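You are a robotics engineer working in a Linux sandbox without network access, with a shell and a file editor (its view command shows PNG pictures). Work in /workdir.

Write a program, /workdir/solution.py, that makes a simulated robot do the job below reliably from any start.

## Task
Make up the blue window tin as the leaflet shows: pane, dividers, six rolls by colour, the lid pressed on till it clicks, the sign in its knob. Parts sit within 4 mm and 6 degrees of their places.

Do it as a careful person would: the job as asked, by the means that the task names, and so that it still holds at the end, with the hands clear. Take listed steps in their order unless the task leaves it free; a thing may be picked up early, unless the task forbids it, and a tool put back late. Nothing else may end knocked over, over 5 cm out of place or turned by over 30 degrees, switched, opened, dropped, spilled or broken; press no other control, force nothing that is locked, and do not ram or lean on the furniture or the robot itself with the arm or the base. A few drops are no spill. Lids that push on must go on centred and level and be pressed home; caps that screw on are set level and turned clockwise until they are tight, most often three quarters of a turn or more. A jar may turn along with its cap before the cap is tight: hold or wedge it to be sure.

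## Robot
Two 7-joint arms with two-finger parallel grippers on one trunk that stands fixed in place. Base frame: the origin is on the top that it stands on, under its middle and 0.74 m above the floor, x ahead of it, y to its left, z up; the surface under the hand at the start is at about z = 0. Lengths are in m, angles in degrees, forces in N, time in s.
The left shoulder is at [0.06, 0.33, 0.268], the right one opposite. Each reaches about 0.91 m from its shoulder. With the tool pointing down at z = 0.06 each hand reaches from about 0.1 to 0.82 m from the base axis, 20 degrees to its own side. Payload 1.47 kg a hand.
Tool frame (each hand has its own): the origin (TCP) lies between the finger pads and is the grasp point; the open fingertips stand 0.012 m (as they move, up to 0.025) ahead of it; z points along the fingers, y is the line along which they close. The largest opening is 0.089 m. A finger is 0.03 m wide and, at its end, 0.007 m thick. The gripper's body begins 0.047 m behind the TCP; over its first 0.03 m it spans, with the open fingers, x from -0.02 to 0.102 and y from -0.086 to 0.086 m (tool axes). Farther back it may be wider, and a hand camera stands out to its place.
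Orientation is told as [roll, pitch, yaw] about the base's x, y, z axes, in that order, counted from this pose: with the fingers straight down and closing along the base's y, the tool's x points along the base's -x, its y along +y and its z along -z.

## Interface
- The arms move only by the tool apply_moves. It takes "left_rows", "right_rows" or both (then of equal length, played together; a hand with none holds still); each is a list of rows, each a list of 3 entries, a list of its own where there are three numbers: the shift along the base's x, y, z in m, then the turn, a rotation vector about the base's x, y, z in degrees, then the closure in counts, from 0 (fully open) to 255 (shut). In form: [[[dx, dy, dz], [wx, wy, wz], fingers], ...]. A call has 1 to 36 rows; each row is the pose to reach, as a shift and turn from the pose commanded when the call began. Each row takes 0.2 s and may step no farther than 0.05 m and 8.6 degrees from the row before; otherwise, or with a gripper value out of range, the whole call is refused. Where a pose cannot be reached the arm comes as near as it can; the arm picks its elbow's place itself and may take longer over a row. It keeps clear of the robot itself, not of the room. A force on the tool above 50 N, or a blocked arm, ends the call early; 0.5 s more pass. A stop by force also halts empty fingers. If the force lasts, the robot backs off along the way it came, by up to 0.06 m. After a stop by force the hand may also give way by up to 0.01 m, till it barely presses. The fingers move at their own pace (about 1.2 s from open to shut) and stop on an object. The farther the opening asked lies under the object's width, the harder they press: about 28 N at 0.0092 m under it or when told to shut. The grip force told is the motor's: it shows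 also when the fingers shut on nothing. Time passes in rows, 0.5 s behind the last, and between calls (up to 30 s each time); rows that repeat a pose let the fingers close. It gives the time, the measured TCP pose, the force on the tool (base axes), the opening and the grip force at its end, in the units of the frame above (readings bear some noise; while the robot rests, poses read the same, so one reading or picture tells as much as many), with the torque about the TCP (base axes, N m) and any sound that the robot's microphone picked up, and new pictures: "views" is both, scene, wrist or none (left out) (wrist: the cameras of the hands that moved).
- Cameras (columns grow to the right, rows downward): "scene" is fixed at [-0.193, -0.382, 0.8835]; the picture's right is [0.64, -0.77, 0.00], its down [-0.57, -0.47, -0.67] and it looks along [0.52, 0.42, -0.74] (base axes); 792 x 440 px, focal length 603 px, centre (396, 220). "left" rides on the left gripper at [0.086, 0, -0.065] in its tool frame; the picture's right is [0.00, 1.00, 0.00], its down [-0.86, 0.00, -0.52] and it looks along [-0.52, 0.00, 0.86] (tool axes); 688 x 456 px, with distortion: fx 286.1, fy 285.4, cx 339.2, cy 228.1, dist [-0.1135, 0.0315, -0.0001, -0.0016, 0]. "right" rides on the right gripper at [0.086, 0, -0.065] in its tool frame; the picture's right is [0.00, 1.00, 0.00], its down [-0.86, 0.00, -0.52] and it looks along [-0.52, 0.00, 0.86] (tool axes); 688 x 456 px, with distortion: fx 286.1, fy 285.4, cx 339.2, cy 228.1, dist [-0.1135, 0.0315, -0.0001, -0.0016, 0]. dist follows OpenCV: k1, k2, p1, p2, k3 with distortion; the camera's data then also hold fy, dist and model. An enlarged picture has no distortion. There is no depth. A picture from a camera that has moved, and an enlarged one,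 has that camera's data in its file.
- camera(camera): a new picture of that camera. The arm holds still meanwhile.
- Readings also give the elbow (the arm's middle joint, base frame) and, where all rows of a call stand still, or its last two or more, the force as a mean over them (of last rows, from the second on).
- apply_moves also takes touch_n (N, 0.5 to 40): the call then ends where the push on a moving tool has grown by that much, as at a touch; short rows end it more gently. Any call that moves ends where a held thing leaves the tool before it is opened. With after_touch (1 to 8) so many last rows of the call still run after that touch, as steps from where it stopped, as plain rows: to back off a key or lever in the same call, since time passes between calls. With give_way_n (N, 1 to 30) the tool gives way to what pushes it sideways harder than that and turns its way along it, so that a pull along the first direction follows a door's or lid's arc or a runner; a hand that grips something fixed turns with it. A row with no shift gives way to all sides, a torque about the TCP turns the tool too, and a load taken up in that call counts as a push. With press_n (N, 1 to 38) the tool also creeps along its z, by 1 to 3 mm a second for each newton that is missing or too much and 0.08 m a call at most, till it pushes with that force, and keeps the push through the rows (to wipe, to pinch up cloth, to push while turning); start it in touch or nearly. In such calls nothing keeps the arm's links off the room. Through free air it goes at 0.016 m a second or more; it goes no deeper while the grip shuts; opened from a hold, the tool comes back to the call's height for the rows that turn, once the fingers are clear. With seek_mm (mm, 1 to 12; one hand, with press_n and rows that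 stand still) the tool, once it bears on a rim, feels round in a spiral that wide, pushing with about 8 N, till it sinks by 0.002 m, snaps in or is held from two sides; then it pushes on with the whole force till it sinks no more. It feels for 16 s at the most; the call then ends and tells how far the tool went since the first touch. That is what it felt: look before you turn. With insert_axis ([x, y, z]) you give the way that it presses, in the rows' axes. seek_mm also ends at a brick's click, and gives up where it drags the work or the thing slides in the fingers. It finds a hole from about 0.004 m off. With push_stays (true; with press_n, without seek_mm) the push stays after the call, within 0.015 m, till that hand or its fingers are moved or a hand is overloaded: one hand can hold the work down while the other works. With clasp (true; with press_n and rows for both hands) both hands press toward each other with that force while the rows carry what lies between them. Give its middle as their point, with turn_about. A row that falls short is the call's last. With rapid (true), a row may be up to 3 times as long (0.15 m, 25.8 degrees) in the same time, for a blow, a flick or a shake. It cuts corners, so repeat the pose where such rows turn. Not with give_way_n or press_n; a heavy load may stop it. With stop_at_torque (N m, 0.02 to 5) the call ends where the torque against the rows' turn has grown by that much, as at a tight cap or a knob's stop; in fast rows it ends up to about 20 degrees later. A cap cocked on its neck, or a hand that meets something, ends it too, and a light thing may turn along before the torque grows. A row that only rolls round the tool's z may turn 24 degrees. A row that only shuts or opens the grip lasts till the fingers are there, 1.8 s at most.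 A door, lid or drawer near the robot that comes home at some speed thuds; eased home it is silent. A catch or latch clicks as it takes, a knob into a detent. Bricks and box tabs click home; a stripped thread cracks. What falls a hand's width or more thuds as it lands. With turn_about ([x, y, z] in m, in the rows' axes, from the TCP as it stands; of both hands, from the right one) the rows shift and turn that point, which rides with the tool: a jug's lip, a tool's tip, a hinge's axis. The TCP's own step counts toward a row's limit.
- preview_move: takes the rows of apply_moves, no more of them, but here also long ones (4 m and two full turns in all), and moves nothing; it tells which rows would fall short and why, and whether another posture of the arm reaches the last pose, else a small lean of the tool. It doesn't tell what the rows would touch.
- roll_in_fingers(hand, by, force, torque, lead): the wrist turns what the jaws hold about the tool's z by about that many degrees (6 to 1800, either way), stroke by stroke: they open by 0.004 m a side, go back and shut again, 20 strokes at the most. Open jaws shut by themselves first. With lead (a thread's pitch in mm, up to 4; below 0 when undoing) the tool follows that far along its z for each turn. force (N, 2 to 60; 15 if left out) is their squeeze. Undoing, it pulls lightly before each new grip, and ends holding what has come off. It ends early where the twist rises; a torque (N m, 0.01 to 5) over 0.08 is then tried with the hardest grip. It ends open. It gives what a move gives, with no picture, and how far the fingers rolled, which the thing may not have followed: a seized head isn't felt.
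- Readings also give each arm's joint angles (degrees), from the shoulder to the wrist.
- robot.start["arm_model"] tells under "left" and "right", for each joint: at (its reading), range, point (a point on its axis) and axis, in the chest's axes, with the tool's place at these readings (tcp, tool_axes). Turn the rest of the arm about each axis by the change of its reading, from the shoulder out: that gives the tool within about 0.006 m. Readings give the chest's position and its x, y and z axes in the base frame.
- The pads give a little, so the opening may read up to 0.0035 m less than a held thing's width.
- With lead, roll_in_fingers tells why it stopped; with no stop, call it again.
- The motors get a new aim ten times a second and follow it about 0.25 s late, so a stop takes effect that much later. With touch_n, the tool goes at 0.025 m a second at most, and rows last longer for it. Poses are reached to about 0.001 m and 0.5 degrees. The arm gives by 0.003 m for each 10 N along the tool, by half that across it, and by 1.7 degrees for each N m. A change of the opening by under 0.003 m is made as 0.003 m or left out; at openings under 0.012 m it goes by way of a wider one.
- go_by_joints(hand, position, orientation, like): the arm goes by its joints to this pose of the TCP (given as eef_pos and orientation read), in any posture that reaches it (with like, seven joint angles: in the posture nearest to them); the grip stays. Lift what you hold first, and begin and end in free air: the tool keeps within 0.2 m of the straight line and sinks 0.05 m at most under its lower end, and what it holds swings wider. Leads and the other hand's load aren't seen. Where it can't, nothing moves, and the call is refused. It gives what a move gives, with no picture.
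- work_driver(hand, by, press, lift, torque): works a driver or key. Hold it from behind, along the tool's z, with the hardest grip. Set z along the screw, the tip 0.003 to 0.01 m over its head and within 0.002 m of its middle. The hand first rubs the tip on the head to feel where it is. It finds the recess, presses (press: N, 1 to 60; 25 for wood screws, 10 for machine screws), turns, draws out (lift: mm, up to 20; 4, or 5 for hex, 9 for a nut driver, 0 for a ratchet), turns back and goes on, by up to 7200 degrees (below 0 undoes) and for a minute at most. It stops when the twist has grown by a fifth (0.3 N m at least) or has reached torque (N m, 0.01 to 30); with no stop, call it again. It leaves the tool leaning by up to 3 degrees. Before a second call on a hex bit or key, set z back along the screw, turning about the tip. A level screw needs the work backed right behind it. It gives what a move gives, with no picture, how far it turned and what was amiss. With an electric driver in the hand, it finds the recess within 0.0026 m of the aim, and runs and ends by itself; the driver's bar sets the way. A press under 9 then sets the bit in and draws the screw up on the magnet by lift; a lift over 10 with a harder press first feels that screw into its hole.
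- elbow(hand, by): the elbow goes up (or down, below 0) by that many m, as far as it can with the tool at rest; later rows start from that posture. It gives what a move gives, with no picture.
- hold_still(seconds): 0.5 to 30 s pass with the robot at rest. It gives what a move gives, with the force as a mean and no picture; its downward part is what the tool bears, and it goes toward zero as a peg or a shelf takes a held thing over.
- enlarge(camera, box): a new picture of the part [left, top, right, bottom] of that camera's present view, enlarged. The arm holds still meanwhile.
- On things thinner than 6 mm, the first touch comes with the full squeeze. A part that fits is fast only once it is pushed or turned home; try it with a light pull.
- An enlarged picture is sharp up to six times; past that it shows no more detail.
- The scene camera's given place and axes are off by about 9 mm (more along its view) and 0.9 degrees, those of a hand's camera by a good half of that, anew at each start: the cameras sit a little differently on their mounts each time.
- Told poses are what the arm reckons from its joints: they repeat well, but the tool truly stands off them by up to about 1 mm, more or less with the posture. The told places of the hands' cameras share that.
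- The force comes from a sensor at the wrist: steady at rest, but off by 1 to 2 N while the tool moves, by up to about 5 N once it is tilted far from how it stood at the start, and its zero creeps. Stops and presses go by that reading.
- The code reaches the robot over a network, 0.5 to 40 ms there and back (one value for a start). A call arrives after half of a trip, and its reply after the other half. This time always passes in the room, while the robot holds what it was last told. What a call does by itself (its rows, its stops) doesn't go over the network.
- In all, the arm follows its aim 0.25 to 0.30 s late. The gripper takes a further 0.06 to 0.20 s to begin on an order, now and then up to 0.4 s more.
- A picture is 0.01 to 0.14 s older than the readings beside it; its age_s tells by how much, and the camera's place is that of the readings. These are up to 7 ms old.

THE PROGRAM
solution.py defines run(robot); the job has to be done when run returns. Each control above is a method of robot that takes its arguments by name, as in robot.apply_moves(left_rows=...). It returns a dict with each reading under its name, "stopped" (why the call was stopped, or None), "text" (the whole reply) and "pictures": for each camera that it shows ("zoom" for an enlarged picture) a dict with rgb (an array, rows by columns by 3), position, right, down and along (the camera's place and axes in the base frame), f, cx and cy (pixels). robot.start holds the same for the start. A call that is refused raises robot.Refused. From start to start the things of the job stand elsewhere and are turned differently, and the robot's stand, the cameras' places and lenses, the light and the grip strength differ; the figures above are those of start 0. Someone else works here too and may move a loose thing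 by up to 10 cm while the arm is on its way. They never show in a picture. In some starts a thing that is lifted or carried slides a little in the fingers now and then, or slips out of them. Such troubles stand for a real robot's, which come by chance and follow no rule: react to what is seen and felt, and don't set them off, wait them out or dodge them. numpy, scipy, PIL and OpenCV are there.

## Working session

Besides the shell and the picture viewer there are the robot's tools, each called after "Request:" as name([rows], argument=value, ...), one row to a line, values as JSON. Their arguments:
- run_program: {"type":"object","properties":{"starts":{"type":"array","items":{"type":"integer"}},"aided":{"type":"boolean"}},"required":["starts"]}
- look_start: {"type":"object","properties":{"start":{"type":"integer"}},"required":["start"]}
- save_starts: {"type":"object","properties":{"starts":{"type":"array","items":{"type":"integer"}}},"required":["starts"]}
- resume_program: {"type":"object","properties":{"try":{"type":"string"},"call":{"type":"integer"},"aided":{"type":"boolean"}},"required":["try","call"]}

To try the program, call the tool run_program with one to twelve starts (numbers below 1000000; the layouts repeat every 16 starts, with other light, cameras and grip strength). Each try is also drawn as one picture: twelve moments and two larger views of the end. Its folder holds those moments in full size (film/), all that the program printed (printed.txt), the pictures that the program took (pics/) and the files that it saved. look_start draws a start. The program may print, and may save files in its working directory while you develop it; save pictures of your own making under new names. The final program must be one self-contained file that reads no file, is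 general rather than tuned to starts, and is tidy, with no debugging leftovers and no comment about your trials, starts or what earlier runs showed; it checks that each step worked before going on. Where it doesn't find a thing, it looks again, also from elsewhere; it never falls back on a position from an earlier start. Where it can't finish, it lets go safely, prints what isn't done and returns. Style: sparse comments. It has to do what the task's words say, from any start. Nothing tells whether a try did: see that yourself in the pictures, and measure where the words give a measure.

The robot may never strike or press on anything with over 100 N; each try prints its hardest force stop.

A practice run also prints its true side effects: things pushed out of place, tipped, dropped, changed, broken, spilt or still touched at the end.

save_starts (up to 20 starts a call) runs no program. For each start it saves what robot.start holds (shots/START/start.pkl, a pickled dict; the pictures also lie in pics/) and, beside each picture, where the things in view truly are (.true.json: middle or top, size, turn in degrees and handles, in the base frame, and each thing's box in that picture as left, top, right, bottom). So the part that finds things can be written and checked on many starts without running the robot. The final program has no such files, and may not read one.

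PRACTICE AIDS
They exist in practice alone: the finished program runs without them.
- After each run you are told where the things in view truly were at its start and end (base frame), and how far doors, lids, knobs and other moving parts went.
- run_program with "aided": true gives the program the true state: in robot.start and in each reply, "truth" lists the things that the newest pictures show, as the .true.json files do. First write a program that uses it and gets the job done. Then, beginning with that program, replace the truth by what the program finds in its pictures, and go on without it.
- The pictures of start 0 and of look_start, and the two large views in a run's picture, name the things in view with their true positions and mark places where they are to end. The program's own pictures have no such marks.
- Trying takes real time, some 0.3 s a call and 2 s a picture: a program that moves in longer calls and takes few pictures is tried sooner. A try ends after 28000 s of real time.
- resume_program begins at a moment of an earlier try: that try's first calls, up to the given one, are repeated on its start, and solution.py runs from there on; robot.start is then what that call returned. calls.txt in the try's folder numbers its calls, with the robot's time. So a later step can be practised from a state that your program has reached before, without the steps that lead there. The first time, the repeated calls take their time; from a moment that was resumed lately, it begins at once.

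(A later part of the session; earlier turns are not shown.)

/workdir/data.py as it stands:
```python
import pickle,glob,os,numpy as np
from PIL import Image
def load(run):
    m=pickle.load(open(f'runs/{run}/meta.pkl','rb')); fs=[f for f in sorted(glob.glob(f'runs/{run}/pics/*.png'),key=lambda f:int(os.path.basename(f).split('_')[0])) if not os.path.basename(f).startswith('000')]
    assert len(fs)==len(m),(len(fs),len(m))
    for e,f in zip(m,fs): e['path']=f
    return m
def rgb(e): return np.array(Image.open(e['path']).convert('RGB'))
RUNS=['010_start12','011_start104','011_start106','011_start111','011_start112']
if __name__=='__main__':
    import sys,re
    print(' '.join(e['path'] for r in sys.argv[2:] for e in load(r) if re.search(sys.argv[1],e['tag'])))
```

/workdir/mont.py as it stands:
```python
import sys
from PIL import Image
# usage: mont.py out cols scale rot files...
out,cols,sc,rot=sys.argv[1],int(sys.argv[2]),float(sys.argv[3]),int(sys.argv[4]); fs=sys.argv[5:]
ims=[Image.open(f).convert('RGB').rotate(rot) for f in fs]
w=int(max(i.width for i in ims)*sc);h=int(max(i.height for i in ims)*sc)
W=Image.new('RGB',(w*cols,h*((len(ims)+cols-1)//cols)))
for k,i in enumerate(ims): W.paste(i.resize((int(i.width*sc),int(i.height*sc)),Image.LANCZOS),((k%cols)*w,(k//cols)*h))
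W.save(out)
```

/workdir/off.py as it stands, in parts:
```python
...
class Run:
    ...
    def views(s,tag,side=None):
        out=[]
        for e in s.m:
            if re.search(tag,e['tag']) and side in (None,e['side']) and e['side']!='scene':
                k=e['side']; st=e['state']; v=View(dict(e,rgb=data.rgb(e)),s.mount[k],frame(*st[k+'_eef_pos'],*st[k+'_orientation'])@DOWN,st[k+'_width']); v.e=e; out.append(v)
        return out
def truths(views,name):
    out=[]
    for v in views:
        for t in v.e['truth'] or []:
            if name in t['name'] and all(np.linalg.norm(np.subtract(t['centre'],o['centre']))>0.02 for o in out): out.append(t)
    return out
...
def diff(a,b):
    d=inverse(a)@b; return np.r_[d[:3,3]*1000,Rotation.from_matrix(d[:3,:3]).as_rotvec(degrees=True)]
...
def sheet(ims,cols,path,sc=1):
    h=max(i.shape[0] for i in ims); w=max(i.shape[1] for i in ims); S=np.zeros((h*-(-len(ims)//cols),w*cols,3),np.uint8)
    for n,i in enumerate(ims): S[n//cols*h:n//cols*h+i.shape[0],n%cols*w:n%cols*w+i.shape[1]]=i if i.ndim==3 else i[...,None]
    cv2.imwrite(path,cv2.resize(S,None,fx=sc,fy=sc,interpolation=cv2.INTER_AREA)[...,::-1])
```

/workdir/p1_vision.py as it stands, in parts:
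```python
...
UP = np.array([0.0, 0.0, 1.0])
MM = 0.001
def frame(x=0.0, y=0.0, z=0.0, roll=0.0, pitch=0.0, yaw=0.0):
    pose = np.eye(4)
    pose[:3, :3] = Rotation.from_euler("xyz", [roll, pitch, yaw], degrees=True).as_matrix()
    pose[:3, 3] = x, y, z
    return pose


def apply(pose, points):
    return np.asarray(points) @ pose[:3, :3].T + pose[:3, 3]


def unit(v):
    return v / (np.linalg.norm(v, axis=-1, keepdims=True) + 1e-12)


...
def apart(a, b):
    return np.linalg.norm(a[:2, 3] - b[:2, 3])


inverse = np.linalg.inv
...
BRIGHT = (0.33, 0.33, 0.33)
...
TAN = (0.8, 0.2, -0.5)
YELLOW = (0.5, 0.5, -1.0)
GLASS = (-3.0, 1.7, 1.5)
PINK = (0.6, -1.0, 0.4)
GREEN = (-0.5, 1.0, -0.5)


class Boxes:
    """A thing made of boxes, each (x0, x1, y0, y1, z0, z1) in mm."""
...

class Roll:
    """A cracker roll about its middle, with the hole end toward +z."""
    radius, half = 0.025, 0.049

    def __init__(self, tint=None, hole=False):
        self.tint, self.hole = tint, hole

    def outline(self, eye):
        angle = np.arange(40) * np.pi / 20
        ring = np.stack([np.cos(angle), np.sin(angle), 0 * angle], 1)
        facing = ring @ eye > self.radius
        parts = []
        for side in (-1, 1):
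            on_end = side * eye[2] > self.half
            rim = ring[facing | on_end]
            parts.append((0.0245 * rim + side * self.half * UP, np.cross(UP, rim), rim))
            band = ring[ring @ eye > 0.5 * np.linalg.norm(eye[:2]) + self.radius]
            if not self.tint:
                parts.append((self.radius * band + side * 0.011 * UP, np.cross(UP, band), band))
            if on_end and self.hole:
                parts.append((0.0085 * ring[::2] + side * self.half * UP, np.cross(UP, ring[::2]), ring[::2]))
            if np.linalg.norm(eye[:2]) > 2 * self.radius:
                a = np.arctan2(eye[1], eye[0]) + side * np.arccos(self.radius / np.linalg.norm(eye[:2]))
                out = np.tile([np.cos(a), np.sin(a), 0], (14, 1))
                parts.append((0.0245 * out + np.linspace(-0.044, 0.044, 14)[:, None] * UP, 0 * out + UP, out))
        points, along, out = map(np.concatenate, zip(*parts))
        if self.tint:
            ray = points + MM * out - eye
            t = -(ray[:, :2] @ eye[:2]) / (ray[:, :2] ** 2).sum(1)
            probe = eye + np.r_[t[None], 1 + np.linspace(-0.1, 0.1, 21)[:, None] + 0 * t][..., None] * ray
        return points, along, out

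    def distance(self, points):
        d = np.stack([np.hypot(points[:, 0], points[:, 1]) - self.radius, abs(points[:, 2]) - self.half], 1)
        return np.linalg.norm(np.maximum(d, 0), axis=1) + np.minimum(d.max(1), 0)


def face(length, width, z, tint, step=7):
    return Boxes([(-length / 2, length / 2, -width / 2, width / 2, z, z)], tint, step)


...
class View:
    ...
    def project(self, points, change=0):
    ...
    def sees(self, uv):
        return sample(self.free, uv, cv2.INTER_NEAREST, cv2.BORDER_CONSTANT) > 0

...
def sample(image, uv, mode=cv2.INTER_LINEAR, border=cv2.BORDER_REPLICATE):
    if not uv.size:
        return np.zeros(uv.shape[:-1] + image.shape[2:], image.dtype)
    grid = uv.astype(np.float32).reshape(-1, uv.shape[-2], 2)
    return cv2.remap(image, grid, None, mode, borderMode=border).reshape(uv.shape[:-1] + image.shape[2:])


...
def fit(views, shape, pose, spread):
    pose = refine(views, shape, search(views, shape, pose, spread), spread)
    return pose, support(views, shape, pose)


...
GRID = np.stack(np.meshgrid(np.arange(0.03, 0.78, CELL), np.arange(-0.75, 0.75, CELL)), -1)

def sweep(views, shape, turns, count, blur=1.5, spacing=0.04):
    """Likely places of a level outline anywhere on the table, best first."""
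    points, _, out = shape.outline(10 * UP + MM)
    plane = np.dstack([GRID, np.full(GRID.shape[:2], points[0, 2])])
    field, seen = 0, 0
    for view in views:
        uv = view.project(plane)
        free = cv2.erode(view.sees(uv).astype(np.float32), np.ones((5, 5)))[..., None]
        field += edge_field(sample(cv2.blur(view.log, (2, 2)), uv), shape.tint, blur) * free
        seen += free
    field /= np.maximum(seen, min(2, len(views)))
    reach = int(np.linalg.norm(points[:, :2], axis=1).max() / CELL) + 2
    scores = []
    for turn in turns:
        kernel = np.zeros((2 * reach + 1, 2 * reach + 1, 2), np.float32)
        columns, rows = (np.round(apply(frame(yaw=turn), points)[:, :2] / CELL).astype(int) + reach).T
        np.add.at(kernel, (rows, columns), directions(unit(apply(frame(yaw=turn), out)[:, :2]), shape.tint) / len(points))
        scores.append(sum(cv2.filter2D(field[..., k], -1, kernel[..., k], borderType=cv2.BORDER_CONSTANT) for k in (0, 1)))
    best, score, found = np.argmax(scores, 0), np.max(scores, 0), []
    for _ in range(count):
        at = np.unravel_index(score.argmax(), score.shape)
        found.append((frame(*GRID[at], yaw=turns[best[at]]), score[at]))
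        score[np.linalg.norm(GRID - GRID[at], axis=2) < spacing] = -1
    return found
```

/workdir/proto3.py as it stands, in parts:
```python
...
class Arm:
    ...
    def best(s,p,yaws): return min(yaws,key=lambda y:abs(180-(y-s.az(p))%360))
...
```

View /workdir/v/a.png

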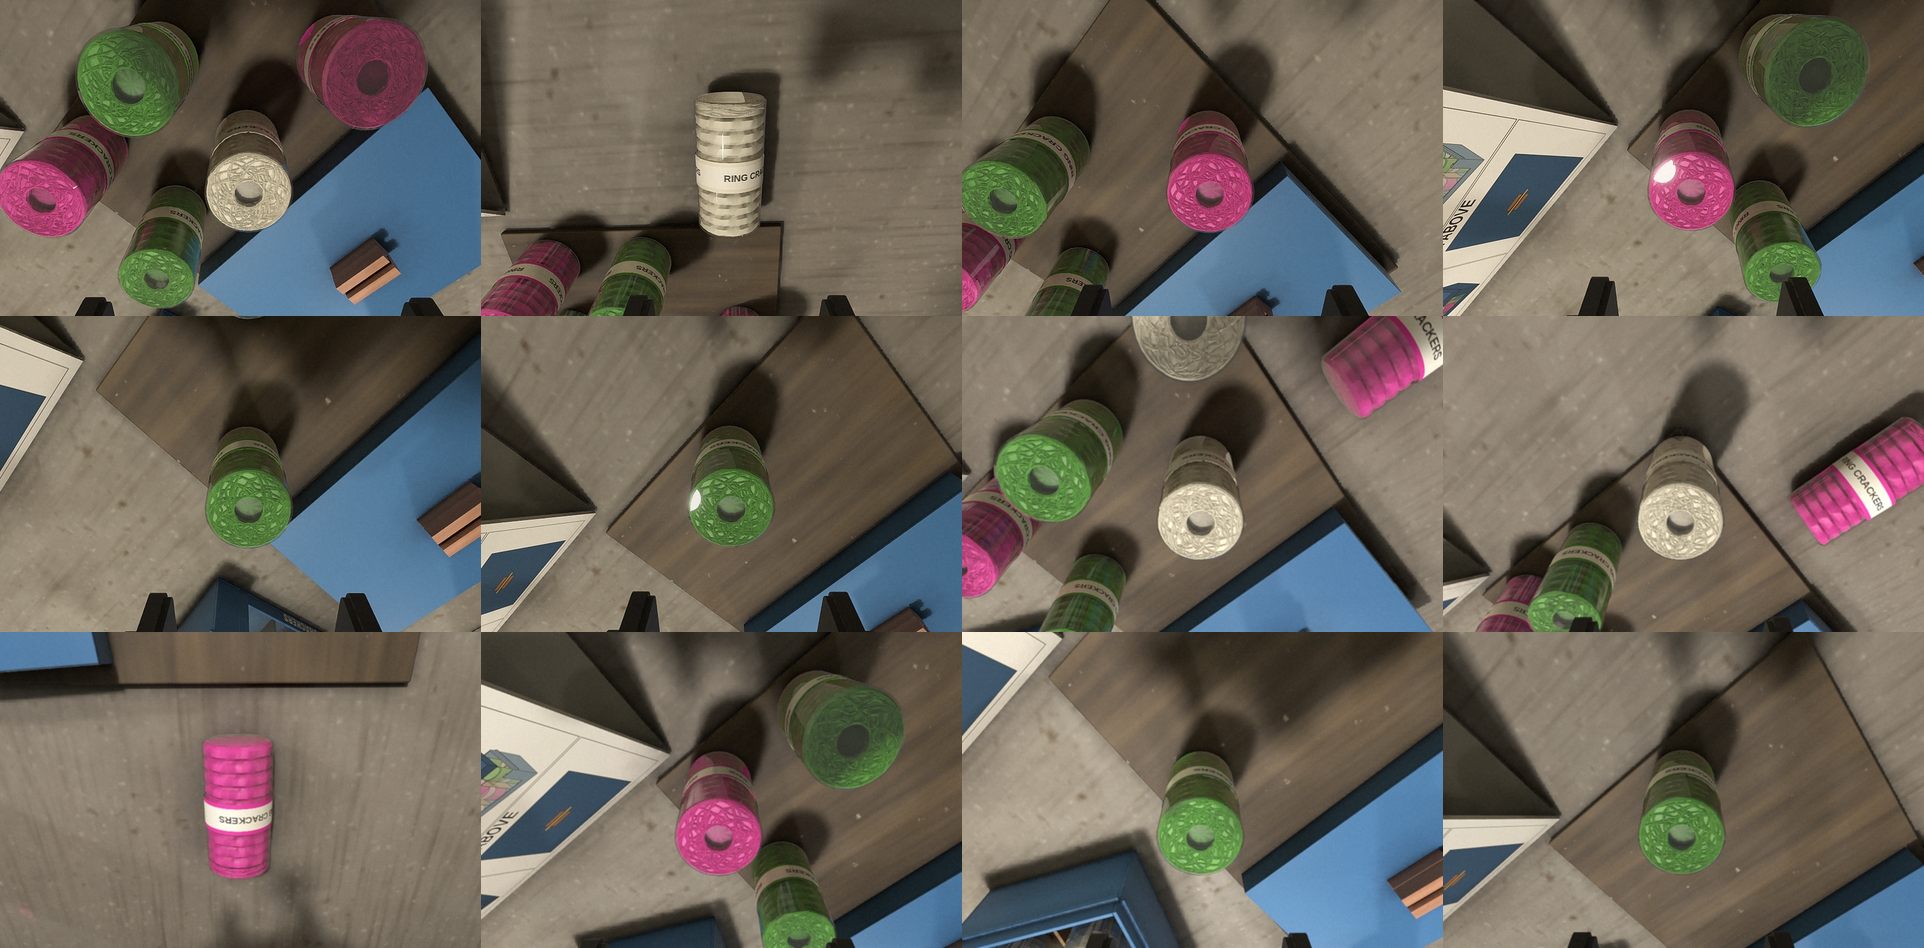

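View /workdir/v/b.png

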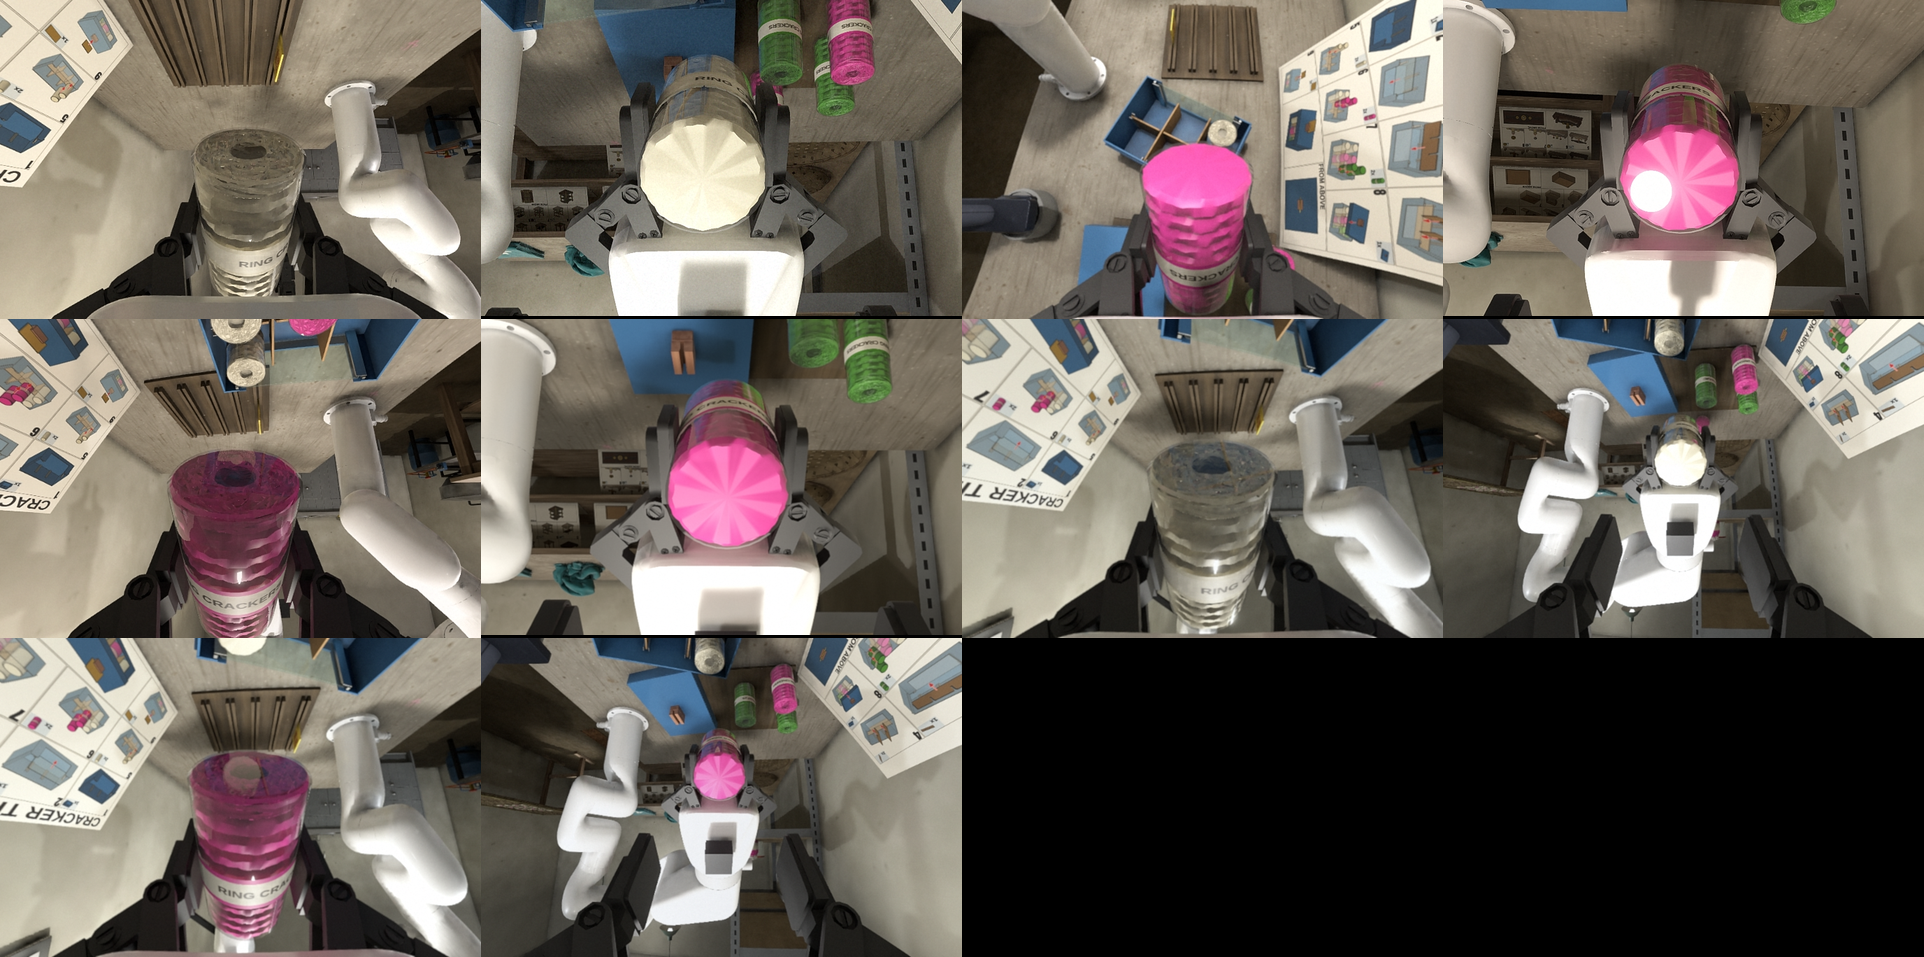

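```bash
cd /workdir && python3 - <<'E'
import re
s=open('p1_vision.py').read()
a=s.index('class Roll:'); b=s.index('def face(')
s=s[:a]+'''class Roll:
    """A cracker roll about its middle, with the hole end toward +z."""
    radius, half = 0.0245, 0.049
    ring = np.array([(np.cos(a), np.sin(a), 0) for a in np.arange(40) * np.pi / 20])

    def __init__(self, tint=None, hole=False):
        self.tint, self.hole = tint, hole

    def outline(self, eye):
        ring, parts = self.ring, []
        facing = ring @ eye > self.radius

        def circle(rim, radius, z, out):
            parts.append((radius * rim + z * UP, np.cross(UP, rim), out + 0 * rim))

        for side in (-1, 1):
            on_end = side * eye[2] > self.half
            rim = ring[facing != on_end] if self.tint else ring[facing | on_end]
            circle(rim, self.radius, side * self.half, rim if on_end else side * UP)
            if on_end and self.hole:
                circle(ring[::2], 0.0085, side * self.half, ring[::2])
            circle(ring[ring @ eye > 0.6 * np.linalg.norm(eye)], self.radius, side * 0.0085, -side * UP)
            if np.linalg.norm(eye[:2]) > 2 * self.radius:
                a = np.arctan2(eye[1], eye[0]) + side * np.arccos(self.radius / np.linalg.norm(eye[:2]))
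                count = 2 + int(14 * np.linalg.norm(unit(eye)[:2]))
                out = np.tile([np.cos(a), np.sin(a), 0], (count, 1))
                parts.append((self.radius * out + np.linspace(-0.044, 0.044, count)[:, None] * UP, 0 * out + UP, out))
        return map(np.concatenate, zip(*parts))

    def distance(self, points):
        d = np.stack([np.hypot(points[:, 0], points[:, 1]) - self.radius, abs(points[:, 2]) - self.half], 1)
        return np.linalg.norm(np.maximum(d, 0), axis=1) + np.minimum(d.max(1), 0)


'''+s[b:]
s=s.replace('''def sweep(views, shape, turns, count, blur=1.5, spacing=0.04):
    """Likely places of a level outline anywhere on the table, best first."""
    points, _, out = shape.outline(10 * UP + MM)
    plane = np.dstack([GRID, np.full(GRID.shape[:2], points[0, 2])])
''','''def sweep(views, shape, turns, count, blur=1.5, spacing=0.04, rest=np.eye(4)):
    """Likely places on the table of a shape in that resting pose, best first."""
    points, _, out = shape.outline(apply(inverse(rest), 10 * UP + MM))
    points, out = apply(rest, points), out @ rest[:3, :3].T
    plane = np.dstack([GRID, np.full(GRID.shape[:2], np.median(points[:, 2]))])
''').replace("found.append((frame(*GRID[at], yaw=turns[best[at]]), score[at]))","found.append((frame(*GRID[at], yaw=turns[best[at]]) @ rest, score[at]))")
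open('p1_vision.py','w').write(s)
E
cp p1_vision.py main.py; cat > t9.py <<'E'
from off import *
TINT=dict(white=None,pink=PINK,green=GREEN)
for n in data.RUNS:
    r=Run(n); print(n); vs=r.views('survey'); t0=time.time(); T=truths(vs,'cracker roll')
    for col,tint in TINT.items():
        for lying in (0,1):
            shape=Roll(tint,hole=not lying and not tint)
            c=sweep(vs,shape,range(0,180,10),5,1.2,.035,frame(z=.027,pitch=90)) if lying else sweep(vs,shape,[0],7 if not tint else 4,1,.035,frame(z=.053))
            o=[]
            for p,s in c:
                q,sup=fit(vs,shape,p,[.004,.006,.008,8,0,0] if lying else [.004,.004,.005,0,0,0])
                t=min(T,key=lambda t:np.linalg.norm(t['centre']-q[:3,3])); d=np.linalg.norm(t['centre']-q[:3,3])*1000
                o.append('%s%.2f/%.2f%s'%(t['name'][0]+'SL'[t['tilt']>45] if d<40 else '',s,sup,'(%d)'%d if d<40 else ''))
            print('  ',col[0],'SL'[lying],' '.join(o))
    print('%.0fs'%(time.time()-t0))
E
python3 t9.py
```

```text
010_start12
   w S wS0.64/0.74(1) pS0.64/0.81(1) gS0.63/0.71(2) gS0.57/0.82(1) 0.33/0.31 0.28/0.34 0.26/0.23
   w L pL0.39/0.36(32) 0.39/0.19 0.38/0.32 0.37/0.47 0.37/0.45
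   p S pS0.65/0.72(2) 0.19/0.10 0.17/0.14 pL0.16/0.37(36)
   p L pL0.32/0.67(3) pL0.23/0.27(39) pL0.22/0.29(35) 0.20/0.17 0.19/0.22
   g S gS0.55/0.60(2) gS0.53/0.72(2) gS0.18/0.16(38) 0.16/0.14
   g L 0.14/0.20 gS0.14/0.20(25) wL0.14/0.17(23) gS0.14/0.19(27) pL0.12/0.18(12)
6s
011_start104
   w S pS0.78/0.84(2) wS0.63/0.80(2) pS0.62/0.70(2) gS0.61/0.79(1) gS0.59/0.82(1) 0.30/0.31 0.29/0.31
   w L 0.45/0.21 0.40/0.34 wL0.39/0.66(3) 0.35/0.48 0.35/0.49
   p S pS0.70/0.73(2) pS0.54/0.57(3) pS0.20/0.26(32) 0.14/0.18
   p L 0.19/0.24 0.17/0.29 pS0.17/0.22(35) 0.17/0.18 pS0.14/0.22(33)
   g S gS0.56/0.70(1) gS0.51/0.66(2) gS0.18/0.24(35) 0.16/0.16
   g L gS0.16/0.24(30) 0.16/0.20 gS0.13/0.18(36) 0.13/0.17 0.11/0.20
6s
011_start106
   w S pS0.72/0.76(3) wS0.66/0.74(2) pS0.62/0.85(0) gS0.56/0.80(0) 0.33/0.34 0.30/0.46 0.24/0.33
   w L gL0.57/0.69(2) 0.49/0.25 wL0.48/0.42(29) 0.42/0.29 gL0.39/0.41(34)
   p S pS0.61/0.57(3) pS0.61/0.74(1) pS0.16/0.37(21) 0.14/0.13
   p L pS0.23/0.23(34) 0.19/0.22 0.16/0.19 pS0.15/0.22(25) 0.15/0.19
   g S gS0.51/0.67(1) gL0.15/0.16(29) 0.15/0.17 0.14/0.12
   g L gL0.51/0.60(1) 0.25/0.34 0.25/0.32 0.24/0.26 gL0.23/0.29(37)
6s
011_start111
   w S wS0.69/0.71(3) wS0.69/0.75(3) gS0.68/0.78(3) pS0.67/0.70(3) gS0.60/0.78(1) 0.25/0.33 0.25/0.25
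   w L 0.44/0.17 pL0.40/0.69(1) 0.40/0.28 0.36/0.42 pL0.36/0.39(39)
   p S pS0.59/0.50(3) pS0.24/0.20(32) 0.19/0.14 0.17/0.10
   p L pL0.46/0.55(2) pL0.28/0.28(36) pL0.27/0.26(39) pL0.26/0.25(36) 0.24/0.18
   g S gS0.56/0.65(1) gS0.54/0.65(1) 0.16/0.11 0.13/0.12
   g L gS0.16/0.24(38) 0.15/0.22 0.15/0.16 0.14/0.25 gS0.13/0.17(26)
5s
011_start112
   w S pS0.71/0.82(1) wS0.66/0.84(2) wS0.65/0.72(3) gS0.57/0.84(2) gS0.56/0.76(1) 0.27/0.27 0.25/0.27
   w L 0.46/0.21 pL0.41/0.67(1) 0.40/0.49 0.36/0.29 0.33/0.54
   p S pS0.65/0.63(1) pL0.17/0.23(21) 0.16/0.13 0.14/0.11
   p L pL0.44/0.57(2) 0.24/0.34 0.22/0.30 0.22/0.21 pL0.21/0.22(37)
   g S gS0.54/0.61(1) gS0.51/0.73(2) 0.16/0.10 0.15/0.17
   g L gS0.16/0.21(36) 0.14/0.21 0.12/0.16 0.12/0.13 0.12/0.21
5s
```

```bash
cd /workdir && cat > t10.py <<'E'
from off import *
ims=[]
for n in data.RUNS[:3]:
    r=Run(n); vs=r.views('survey')
    for t in truths(vs,'white cracker roll'):
        if t['tilt']>45:
            print(n,t)
            g=np.stack(np.meshgrid(np.arange(-.11,.11,.0007),np.arange(-.11,.11,.0007),indexing='ij'),-1)
            P=np.dstack([t['centre'][0]-g[...,0],t['centre'][1]-g[...,1],np.full(g.shape[:2],.03)])
            for v in vs[:3]+vs[3:6:1][:2]: uv=v.project(P); ims.append(sample(v.picture['rgb'],uv)*v.sees(uv)[...,None].astype(np.uint8))
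sheet(ims,5,'v/a.png')
E
python3 t10.py
```

```text
010_start12 {'name': 'white cracker roll', 'centre': [0.524, -0.447, 0.025], 'size': [0.05, 0.05, 0.098], 'yaw': 2.0, 'tilt': 90, 'foot_top_z': [-0.01, 0.059]}
011_start104 {'name': 'white cracker roll', 'centre': [0.607, -0.449, 0.025], 'size': [0.05, 0.05, 0.098], 'yaw': -91.0, 'tilt': 90, 'foot_top_z': [-0.01, 0.059]}
011_start106 {'name': 'white cracker roll', 'centre': [0.57, -0.303, 0.025], 'size': [0.05, 0.05, 0.098], 'yaw': -98.0, 'tilt': 90, 'foot_top_z': [-0.005, 0.054]}
```

View /workdir/v/a.png

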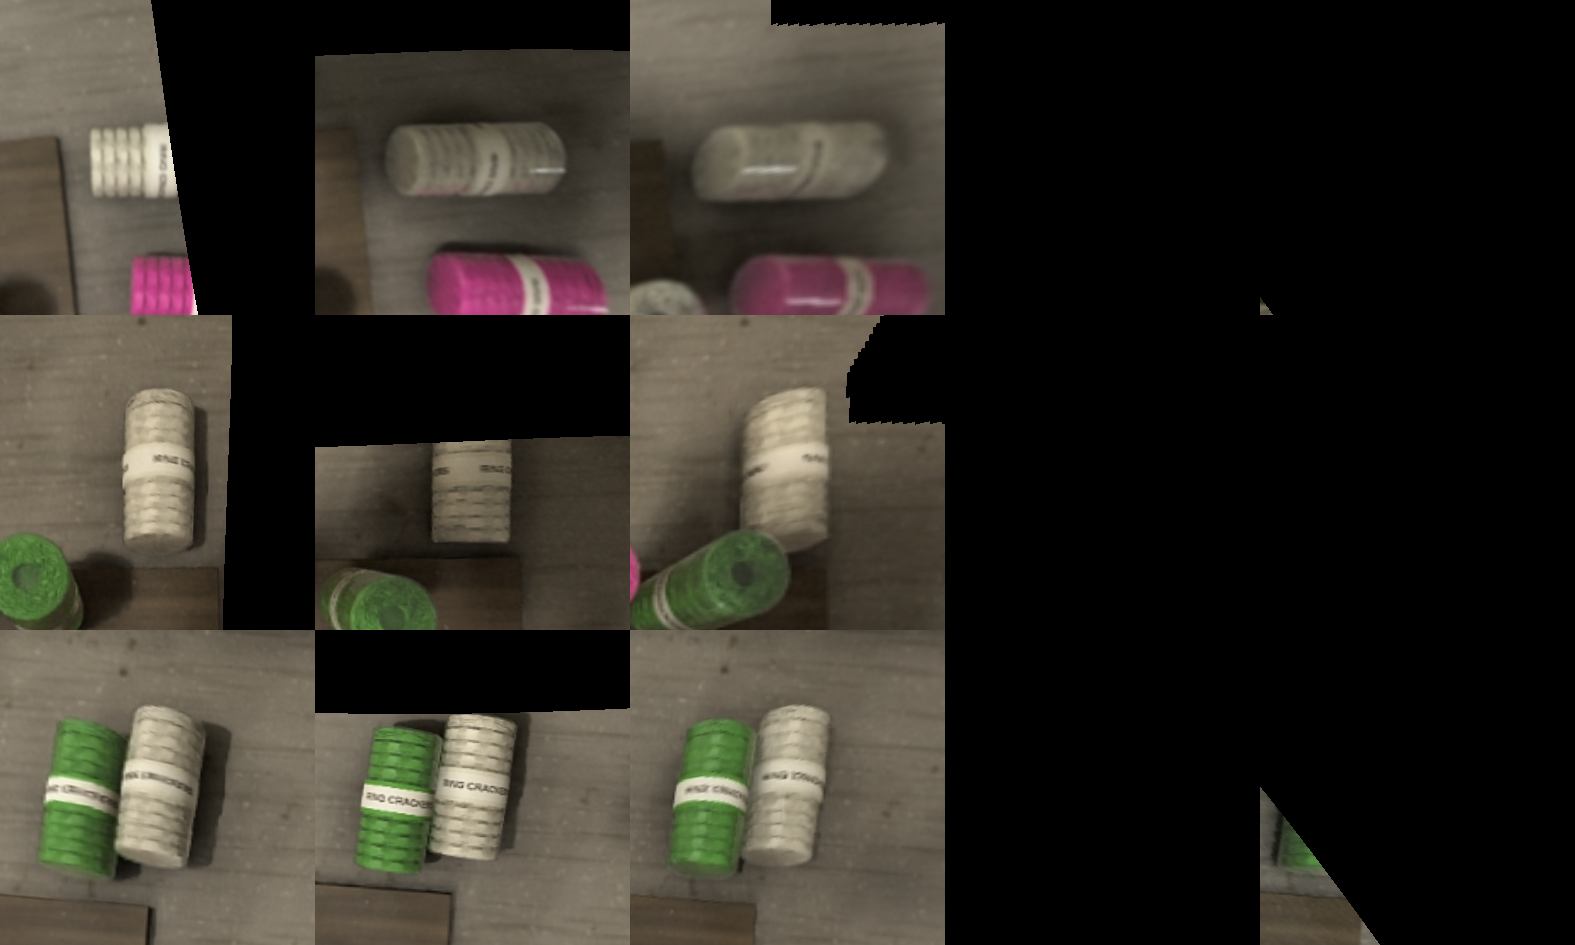

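```bash
cd /workdir && python3 mont.py v/a.png 4 0.7 0 $(python3 data.py '^(over|pre) (window|long)' 011_start104 011_start111 ) $(python3 data.py '^(over|pre) (yellow|short)' 011_start112 | cut -d' ' -f3-6)
```

```text
(no output)
```

View /workdir/v/a.png

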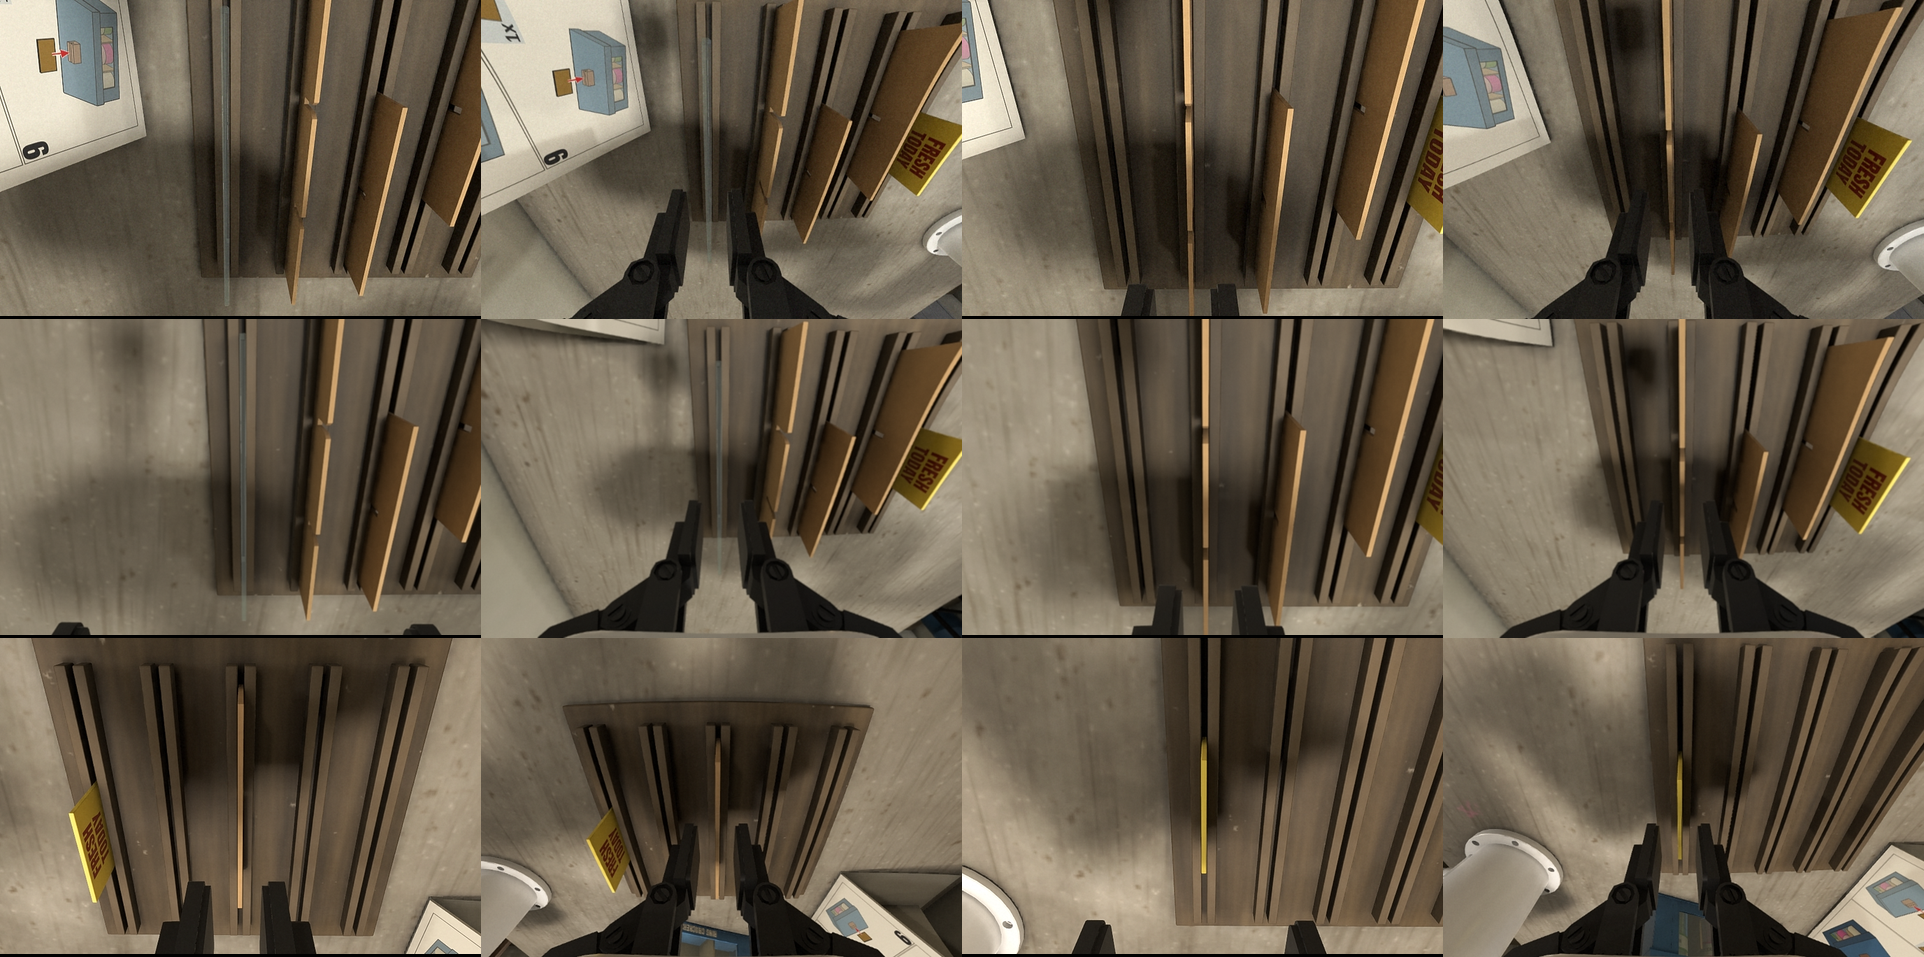

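```bash
cd /workdir && python3 - <<'E'
s=open('p1_vision.py').read()
s=s.replace('''def sweep(views, shape, turns, count, blur=1.5, spacing=0.04, rest=np.eye(4)):
    """Likely places on the table of a shape in that resting pose, best first."""
    points, _, out = shape.outline(apply(inverse(rest), 10 * UP + MM))
    points, out = apply(rest, points), out @ rest[:3, :3].T
    plane = np.dstack([GRID, np.full(GRID.shape[:2], np.median(points[:, 2]))])
''','''def sweep(views, shape, rest, level, turns, count, blur=1.5, spacing=0.04):
    """Likely places on the table of a shape in that resting pose, by its outline at one level; best first."""
    points, _, out = shape.outline(apply(inverse(rest), 10 * UP))
    points, out = apply(rest, points), out @ rest[:3, :3].T
    points, out = (a[abs(points[:, 2] - level) < 0.03] for a in (points, out))
    plane = np.dstack([GRID, np.full(GRID.shape[:2], level)])
''').replace("GREEN = (-0.5, 1.0, -0.5)","GREEN = (-0.5, 1.0, -0.5)\nCREAM = (-0.3, 2.8, -1.9)")
open('p1_vision.py','w').write(s)
E
cp p1_vision.py main.py; cat > t9.py <<'E'
from off import *
import sys
P={'pane':(170,84,GLASS),'long':(214,56,TAN),'short':(136,56,TAN),'sign':(70,55,YELLOW)}
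for n in data.RUNS:
    r=Run(n); print(n); vs=r.views('survey'); t0=time.time()
    for k,(l,h,tint) in P.items():
        T=truths(vs,k); shape=Boxes([(-l/2,l/2,-1.5,1.5,14,h)],tint,5); o=[]
        for p,s in sweep(vs,shape,frame(z=.008),.008+h*MM,range(0,180,2),5,.8,.04):
            q,sup=fit(vs,shape,p,[.02,.003,0,0,0,2])
            t=min(T,key=lambda t:np.linalg.norm(t['centre'][:2]-q[:2,3])); d=diff(frame(*t['centre'],yaw=t['yaw']),q)
            o.append('%.2f/%.2f%s'%(s,sup,'(%.1f,%.1f)'%tuple(d[:2]) if np.hypot(*d[:2])<30 else ''))
        print('  ',k,' '.join(o))
    t=truths(vs,'leaflet')[0]; T=frame(*t['centre'][:2],0,yaw=t['yaw'])@frame(y=-.0965,roll=54); shape=Boxes([(-210,210,0,328,0,0)],BRIGHT)
    print('   leaf',*['%.2f/%.2f%s'%(s,sup,diff(T,q).round(0) if apart(T,q)<.05 else '') for p,s in sweep(vs,shape,frame(roll=54),0,range(0,360,3),3,1.5,.06) for q,sup in [fit(vs,shape,p,[.03,.003,.003,0,0,0])]])
    T=truths(vs,'cracker roll'); o=[]; shape=Roll(CREAM)
    for p,s in sweep(vs,shape,frame(z=.027,pitch=90),.027,range(0,180,10),10,1.5,.035):
        q,sup=fit(vs,shape,p,[.004,.008,.015,10,0,0])
        t=min(T,key=lambda t:np.linalg.norm(t['centre']-q[:3,3])); d=np.linalg.norm(t['centre']-q[:3,3])*1000
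        o.append('%s%.2f/%.2f%s'%(t['name'][0]+'SL'[t['tilt']>45] if d<40 else '',s,sup,'(%d)'%d if d<40 else ''))
    print('   wL',*o)
    print('%.0fs'%(time.time()-t0))
E
python3 t9.py
```

```text
010_start12
   pane 0.22/0.36 0.21/0.73(-0.1,0.2) 0.20/0.73(-0.1,0.2) 0.20/0.36 0.17/0.40
   long 0.27/0.80(-0.0,-0.3) 0.21/0.68(21.5,-0.5) 0.21/0.80(-0.0,-0.3) 0.18/0.49 0.17/0.56
   short 0.30/0.79 0.25/0.71 0.24/0.64(0.1,-1.4) 0.22/0.71(0.2,-1.0) 0.17/0.52(21.8,-1.6)
   sign 0.26/0.78(0.3,2.1) 0.20/0.72 0.18/0.73 0.18/0.74 0.17/0.16
   leaf 0.46/0.14 0.45/0.64[ 1.  5.  4.  0. -0. -0.] 0.44/0.54
   wL 0.33/0.23 0.29/0.29 wL0.29/0.33(32) 0.28/0.27 0.27/0.31 0.26/0.23 0.26/0.29 0.26/0.33 0.26/0.28 wL0.26/0.29(34)
15s
011_start104
   pane 0.23/0.84(0.4,0.9) 0.22/0.47 0.22/0.59 0.19/0.42 0.17/0.42
   long 0.24/0.86(0.3,1.0) 0.19/0.86(0.3,1.0) 0.19/0.58 0.17/0.58 0.17/0.61
   short 0.31/0.76(-0.1,-1.1) 0.29/0.79 0.26/0.79(0.7,0.7) 0.24/0.78 0.19/0.62
   sign 0.30/0.80(0.7,2.7) 0.25/0.29 0.20/0.80 0.18/0.30 0.17/0.79
   leaf 0.43/0.33 0.42/0.37[-0.  3.  5.  0. -2. -1.] 0.42/0.27
   wL wL0.31/0.61(5) 0.30/0.26 0.28/0.29 0.26/0.27 0.26/0.26 0.26/0.29 0.24/0.36 0.23/0.21 0.23/0.37 0.23/0.29
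14s
011_start106
   pane 0.29/0.49 0.28/0.48 0.21/0.71(-0.6,2.0) 0.21/0.44 0.20/0.48
   long 0.25/0.82(-0.3,1.8) 0.21/0.70(25.7,1.8) 0.20/0.51 0.19/0.50 0.18/0.82(-0.4,1.8)
   short 0.28/0.69(-1.5,1.4) 0.28/0.85 0.24/0.66(-0.4,2.3) 0.23/0.85 0.21/0.69(-0.4,1.3)
   sign 0.29/0.79(0.1,3.9) 0.22/0.76 0.21/0.81 0.20/0.38 0.19/0.69
   leaf 0.49/0.42 0.46/0.38 0.46/0.22
   wL gL0.63/0.65(2) wL0.49/0.34(29) gL0.44/0.33(33) 0.34/0.32 0.32/0.40 0.32/0.23 0.30/0.34 0.28/0.28 gS0.27/0.34(34) 0.25/0.28
14s
011_start111
   pane 0.22/0.38 0.21/0.92(1.4,0.5) 0.20/0.43 0.16/0.92(1.4,0.5) 0.16/0.38
   long 0.27/0.75(0.4,0.3) 0.21/0.49 0.20/0.75(0.3,0.3) 0.20/0.56 0.20/0.75(0.3,0.3)
   short 0.28/0.66(0.3,-1.5) 0.27/0.70 0.26/0.83(1.6,0.4) 0.25/0.66 0.20/0.66(0.2,-1.6)
   sign 0.23/0.59(-1.1,-0.2) 0.18/0.30 0.16/0.24 0.13/0.67 0.13/0.23
   leaf 0.50/0.71[ 0.  4.  4.  0. -0. -0.] 0.46/0.56[49.  3.  3.  0. -0. -0.] 0.46/0.53
   wL 0.31/0.37 0.26/0.18 0.26/0.21 0.26/0.32 0.25/0.20 0.25/0.34 0.25/0.35 0.24/0.19 0.24/0.25 0.24/0.26
15s
011_start112
   pane 0.21/0.46 0.19/0.38 0.18/0.33 0.15/0.40 0.15/0.35
   long 0.17/0.68(0.4,1.5) 0.16/0.42 0.15/0.50 0.14/0.45 0.14/0.47
   short 0.25/0.63(0.4,0.4) 0.21/0.62(3.0,2.0) 0.20/0.71 0.19/0.59 0.16/0.59
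   sign 0.26/0.73(-0.1,3.6) 0.19/0.27 0.17/0.73 0.16/0.28 0.15/0.73
   leaf 0.50/0.44 0.49/0.17 0.47/0.46
   wL 0.30/0.32 0.25/0.25 0.23/0.28 0.22/0.30 0.22/0.22 0.22/0.26 gS0.21/0.29(38) 0.21/0.28 0.21/0.23 0.21/0.24
13s
```

```bash
cd /workdir && cat > t10.py <<'E'
from off import *
ims=[[],[],[]]
for n in data.RUNS:
    r=Run(n); vs=r.views('survey'); P=np.dstack([GRID,np.full(GRID.shape[:2],.03)]); A=[]
    for v in vs:
        uv=v.project(P); s=v.sees(uv); a=sample(cv2.blur(v.log,(3,3)),uv); a=a-np.median(a[s],0); a[~s]=np.nan; A.append(a)
    A=np.array(A); m=np.nanmedian(A,0)
    ims[0].append(np.nan_to_num(np.exp(m)*110).clip(0,255).astype(np.uint8)[:330])
    ims[1].append(np.nan_to_num(np.nanmedian(A@np.float32([-1,2,-1]),0)*1200+100).clip(0,255).astype(np.uint8)[:330])
    ims[2].append(np.nan_to_num(np.nanmin(A@np.float32([-1,2,-1])*6+A.mean(3)*.7,0)*150+100).clip(0,255).astype(np.uint8)[:330])
sheet(sum(ims,[]),5,'v/a.png',1.3)
E
python3 t10.py 2>/dev/null
```

```text
(no output)
```

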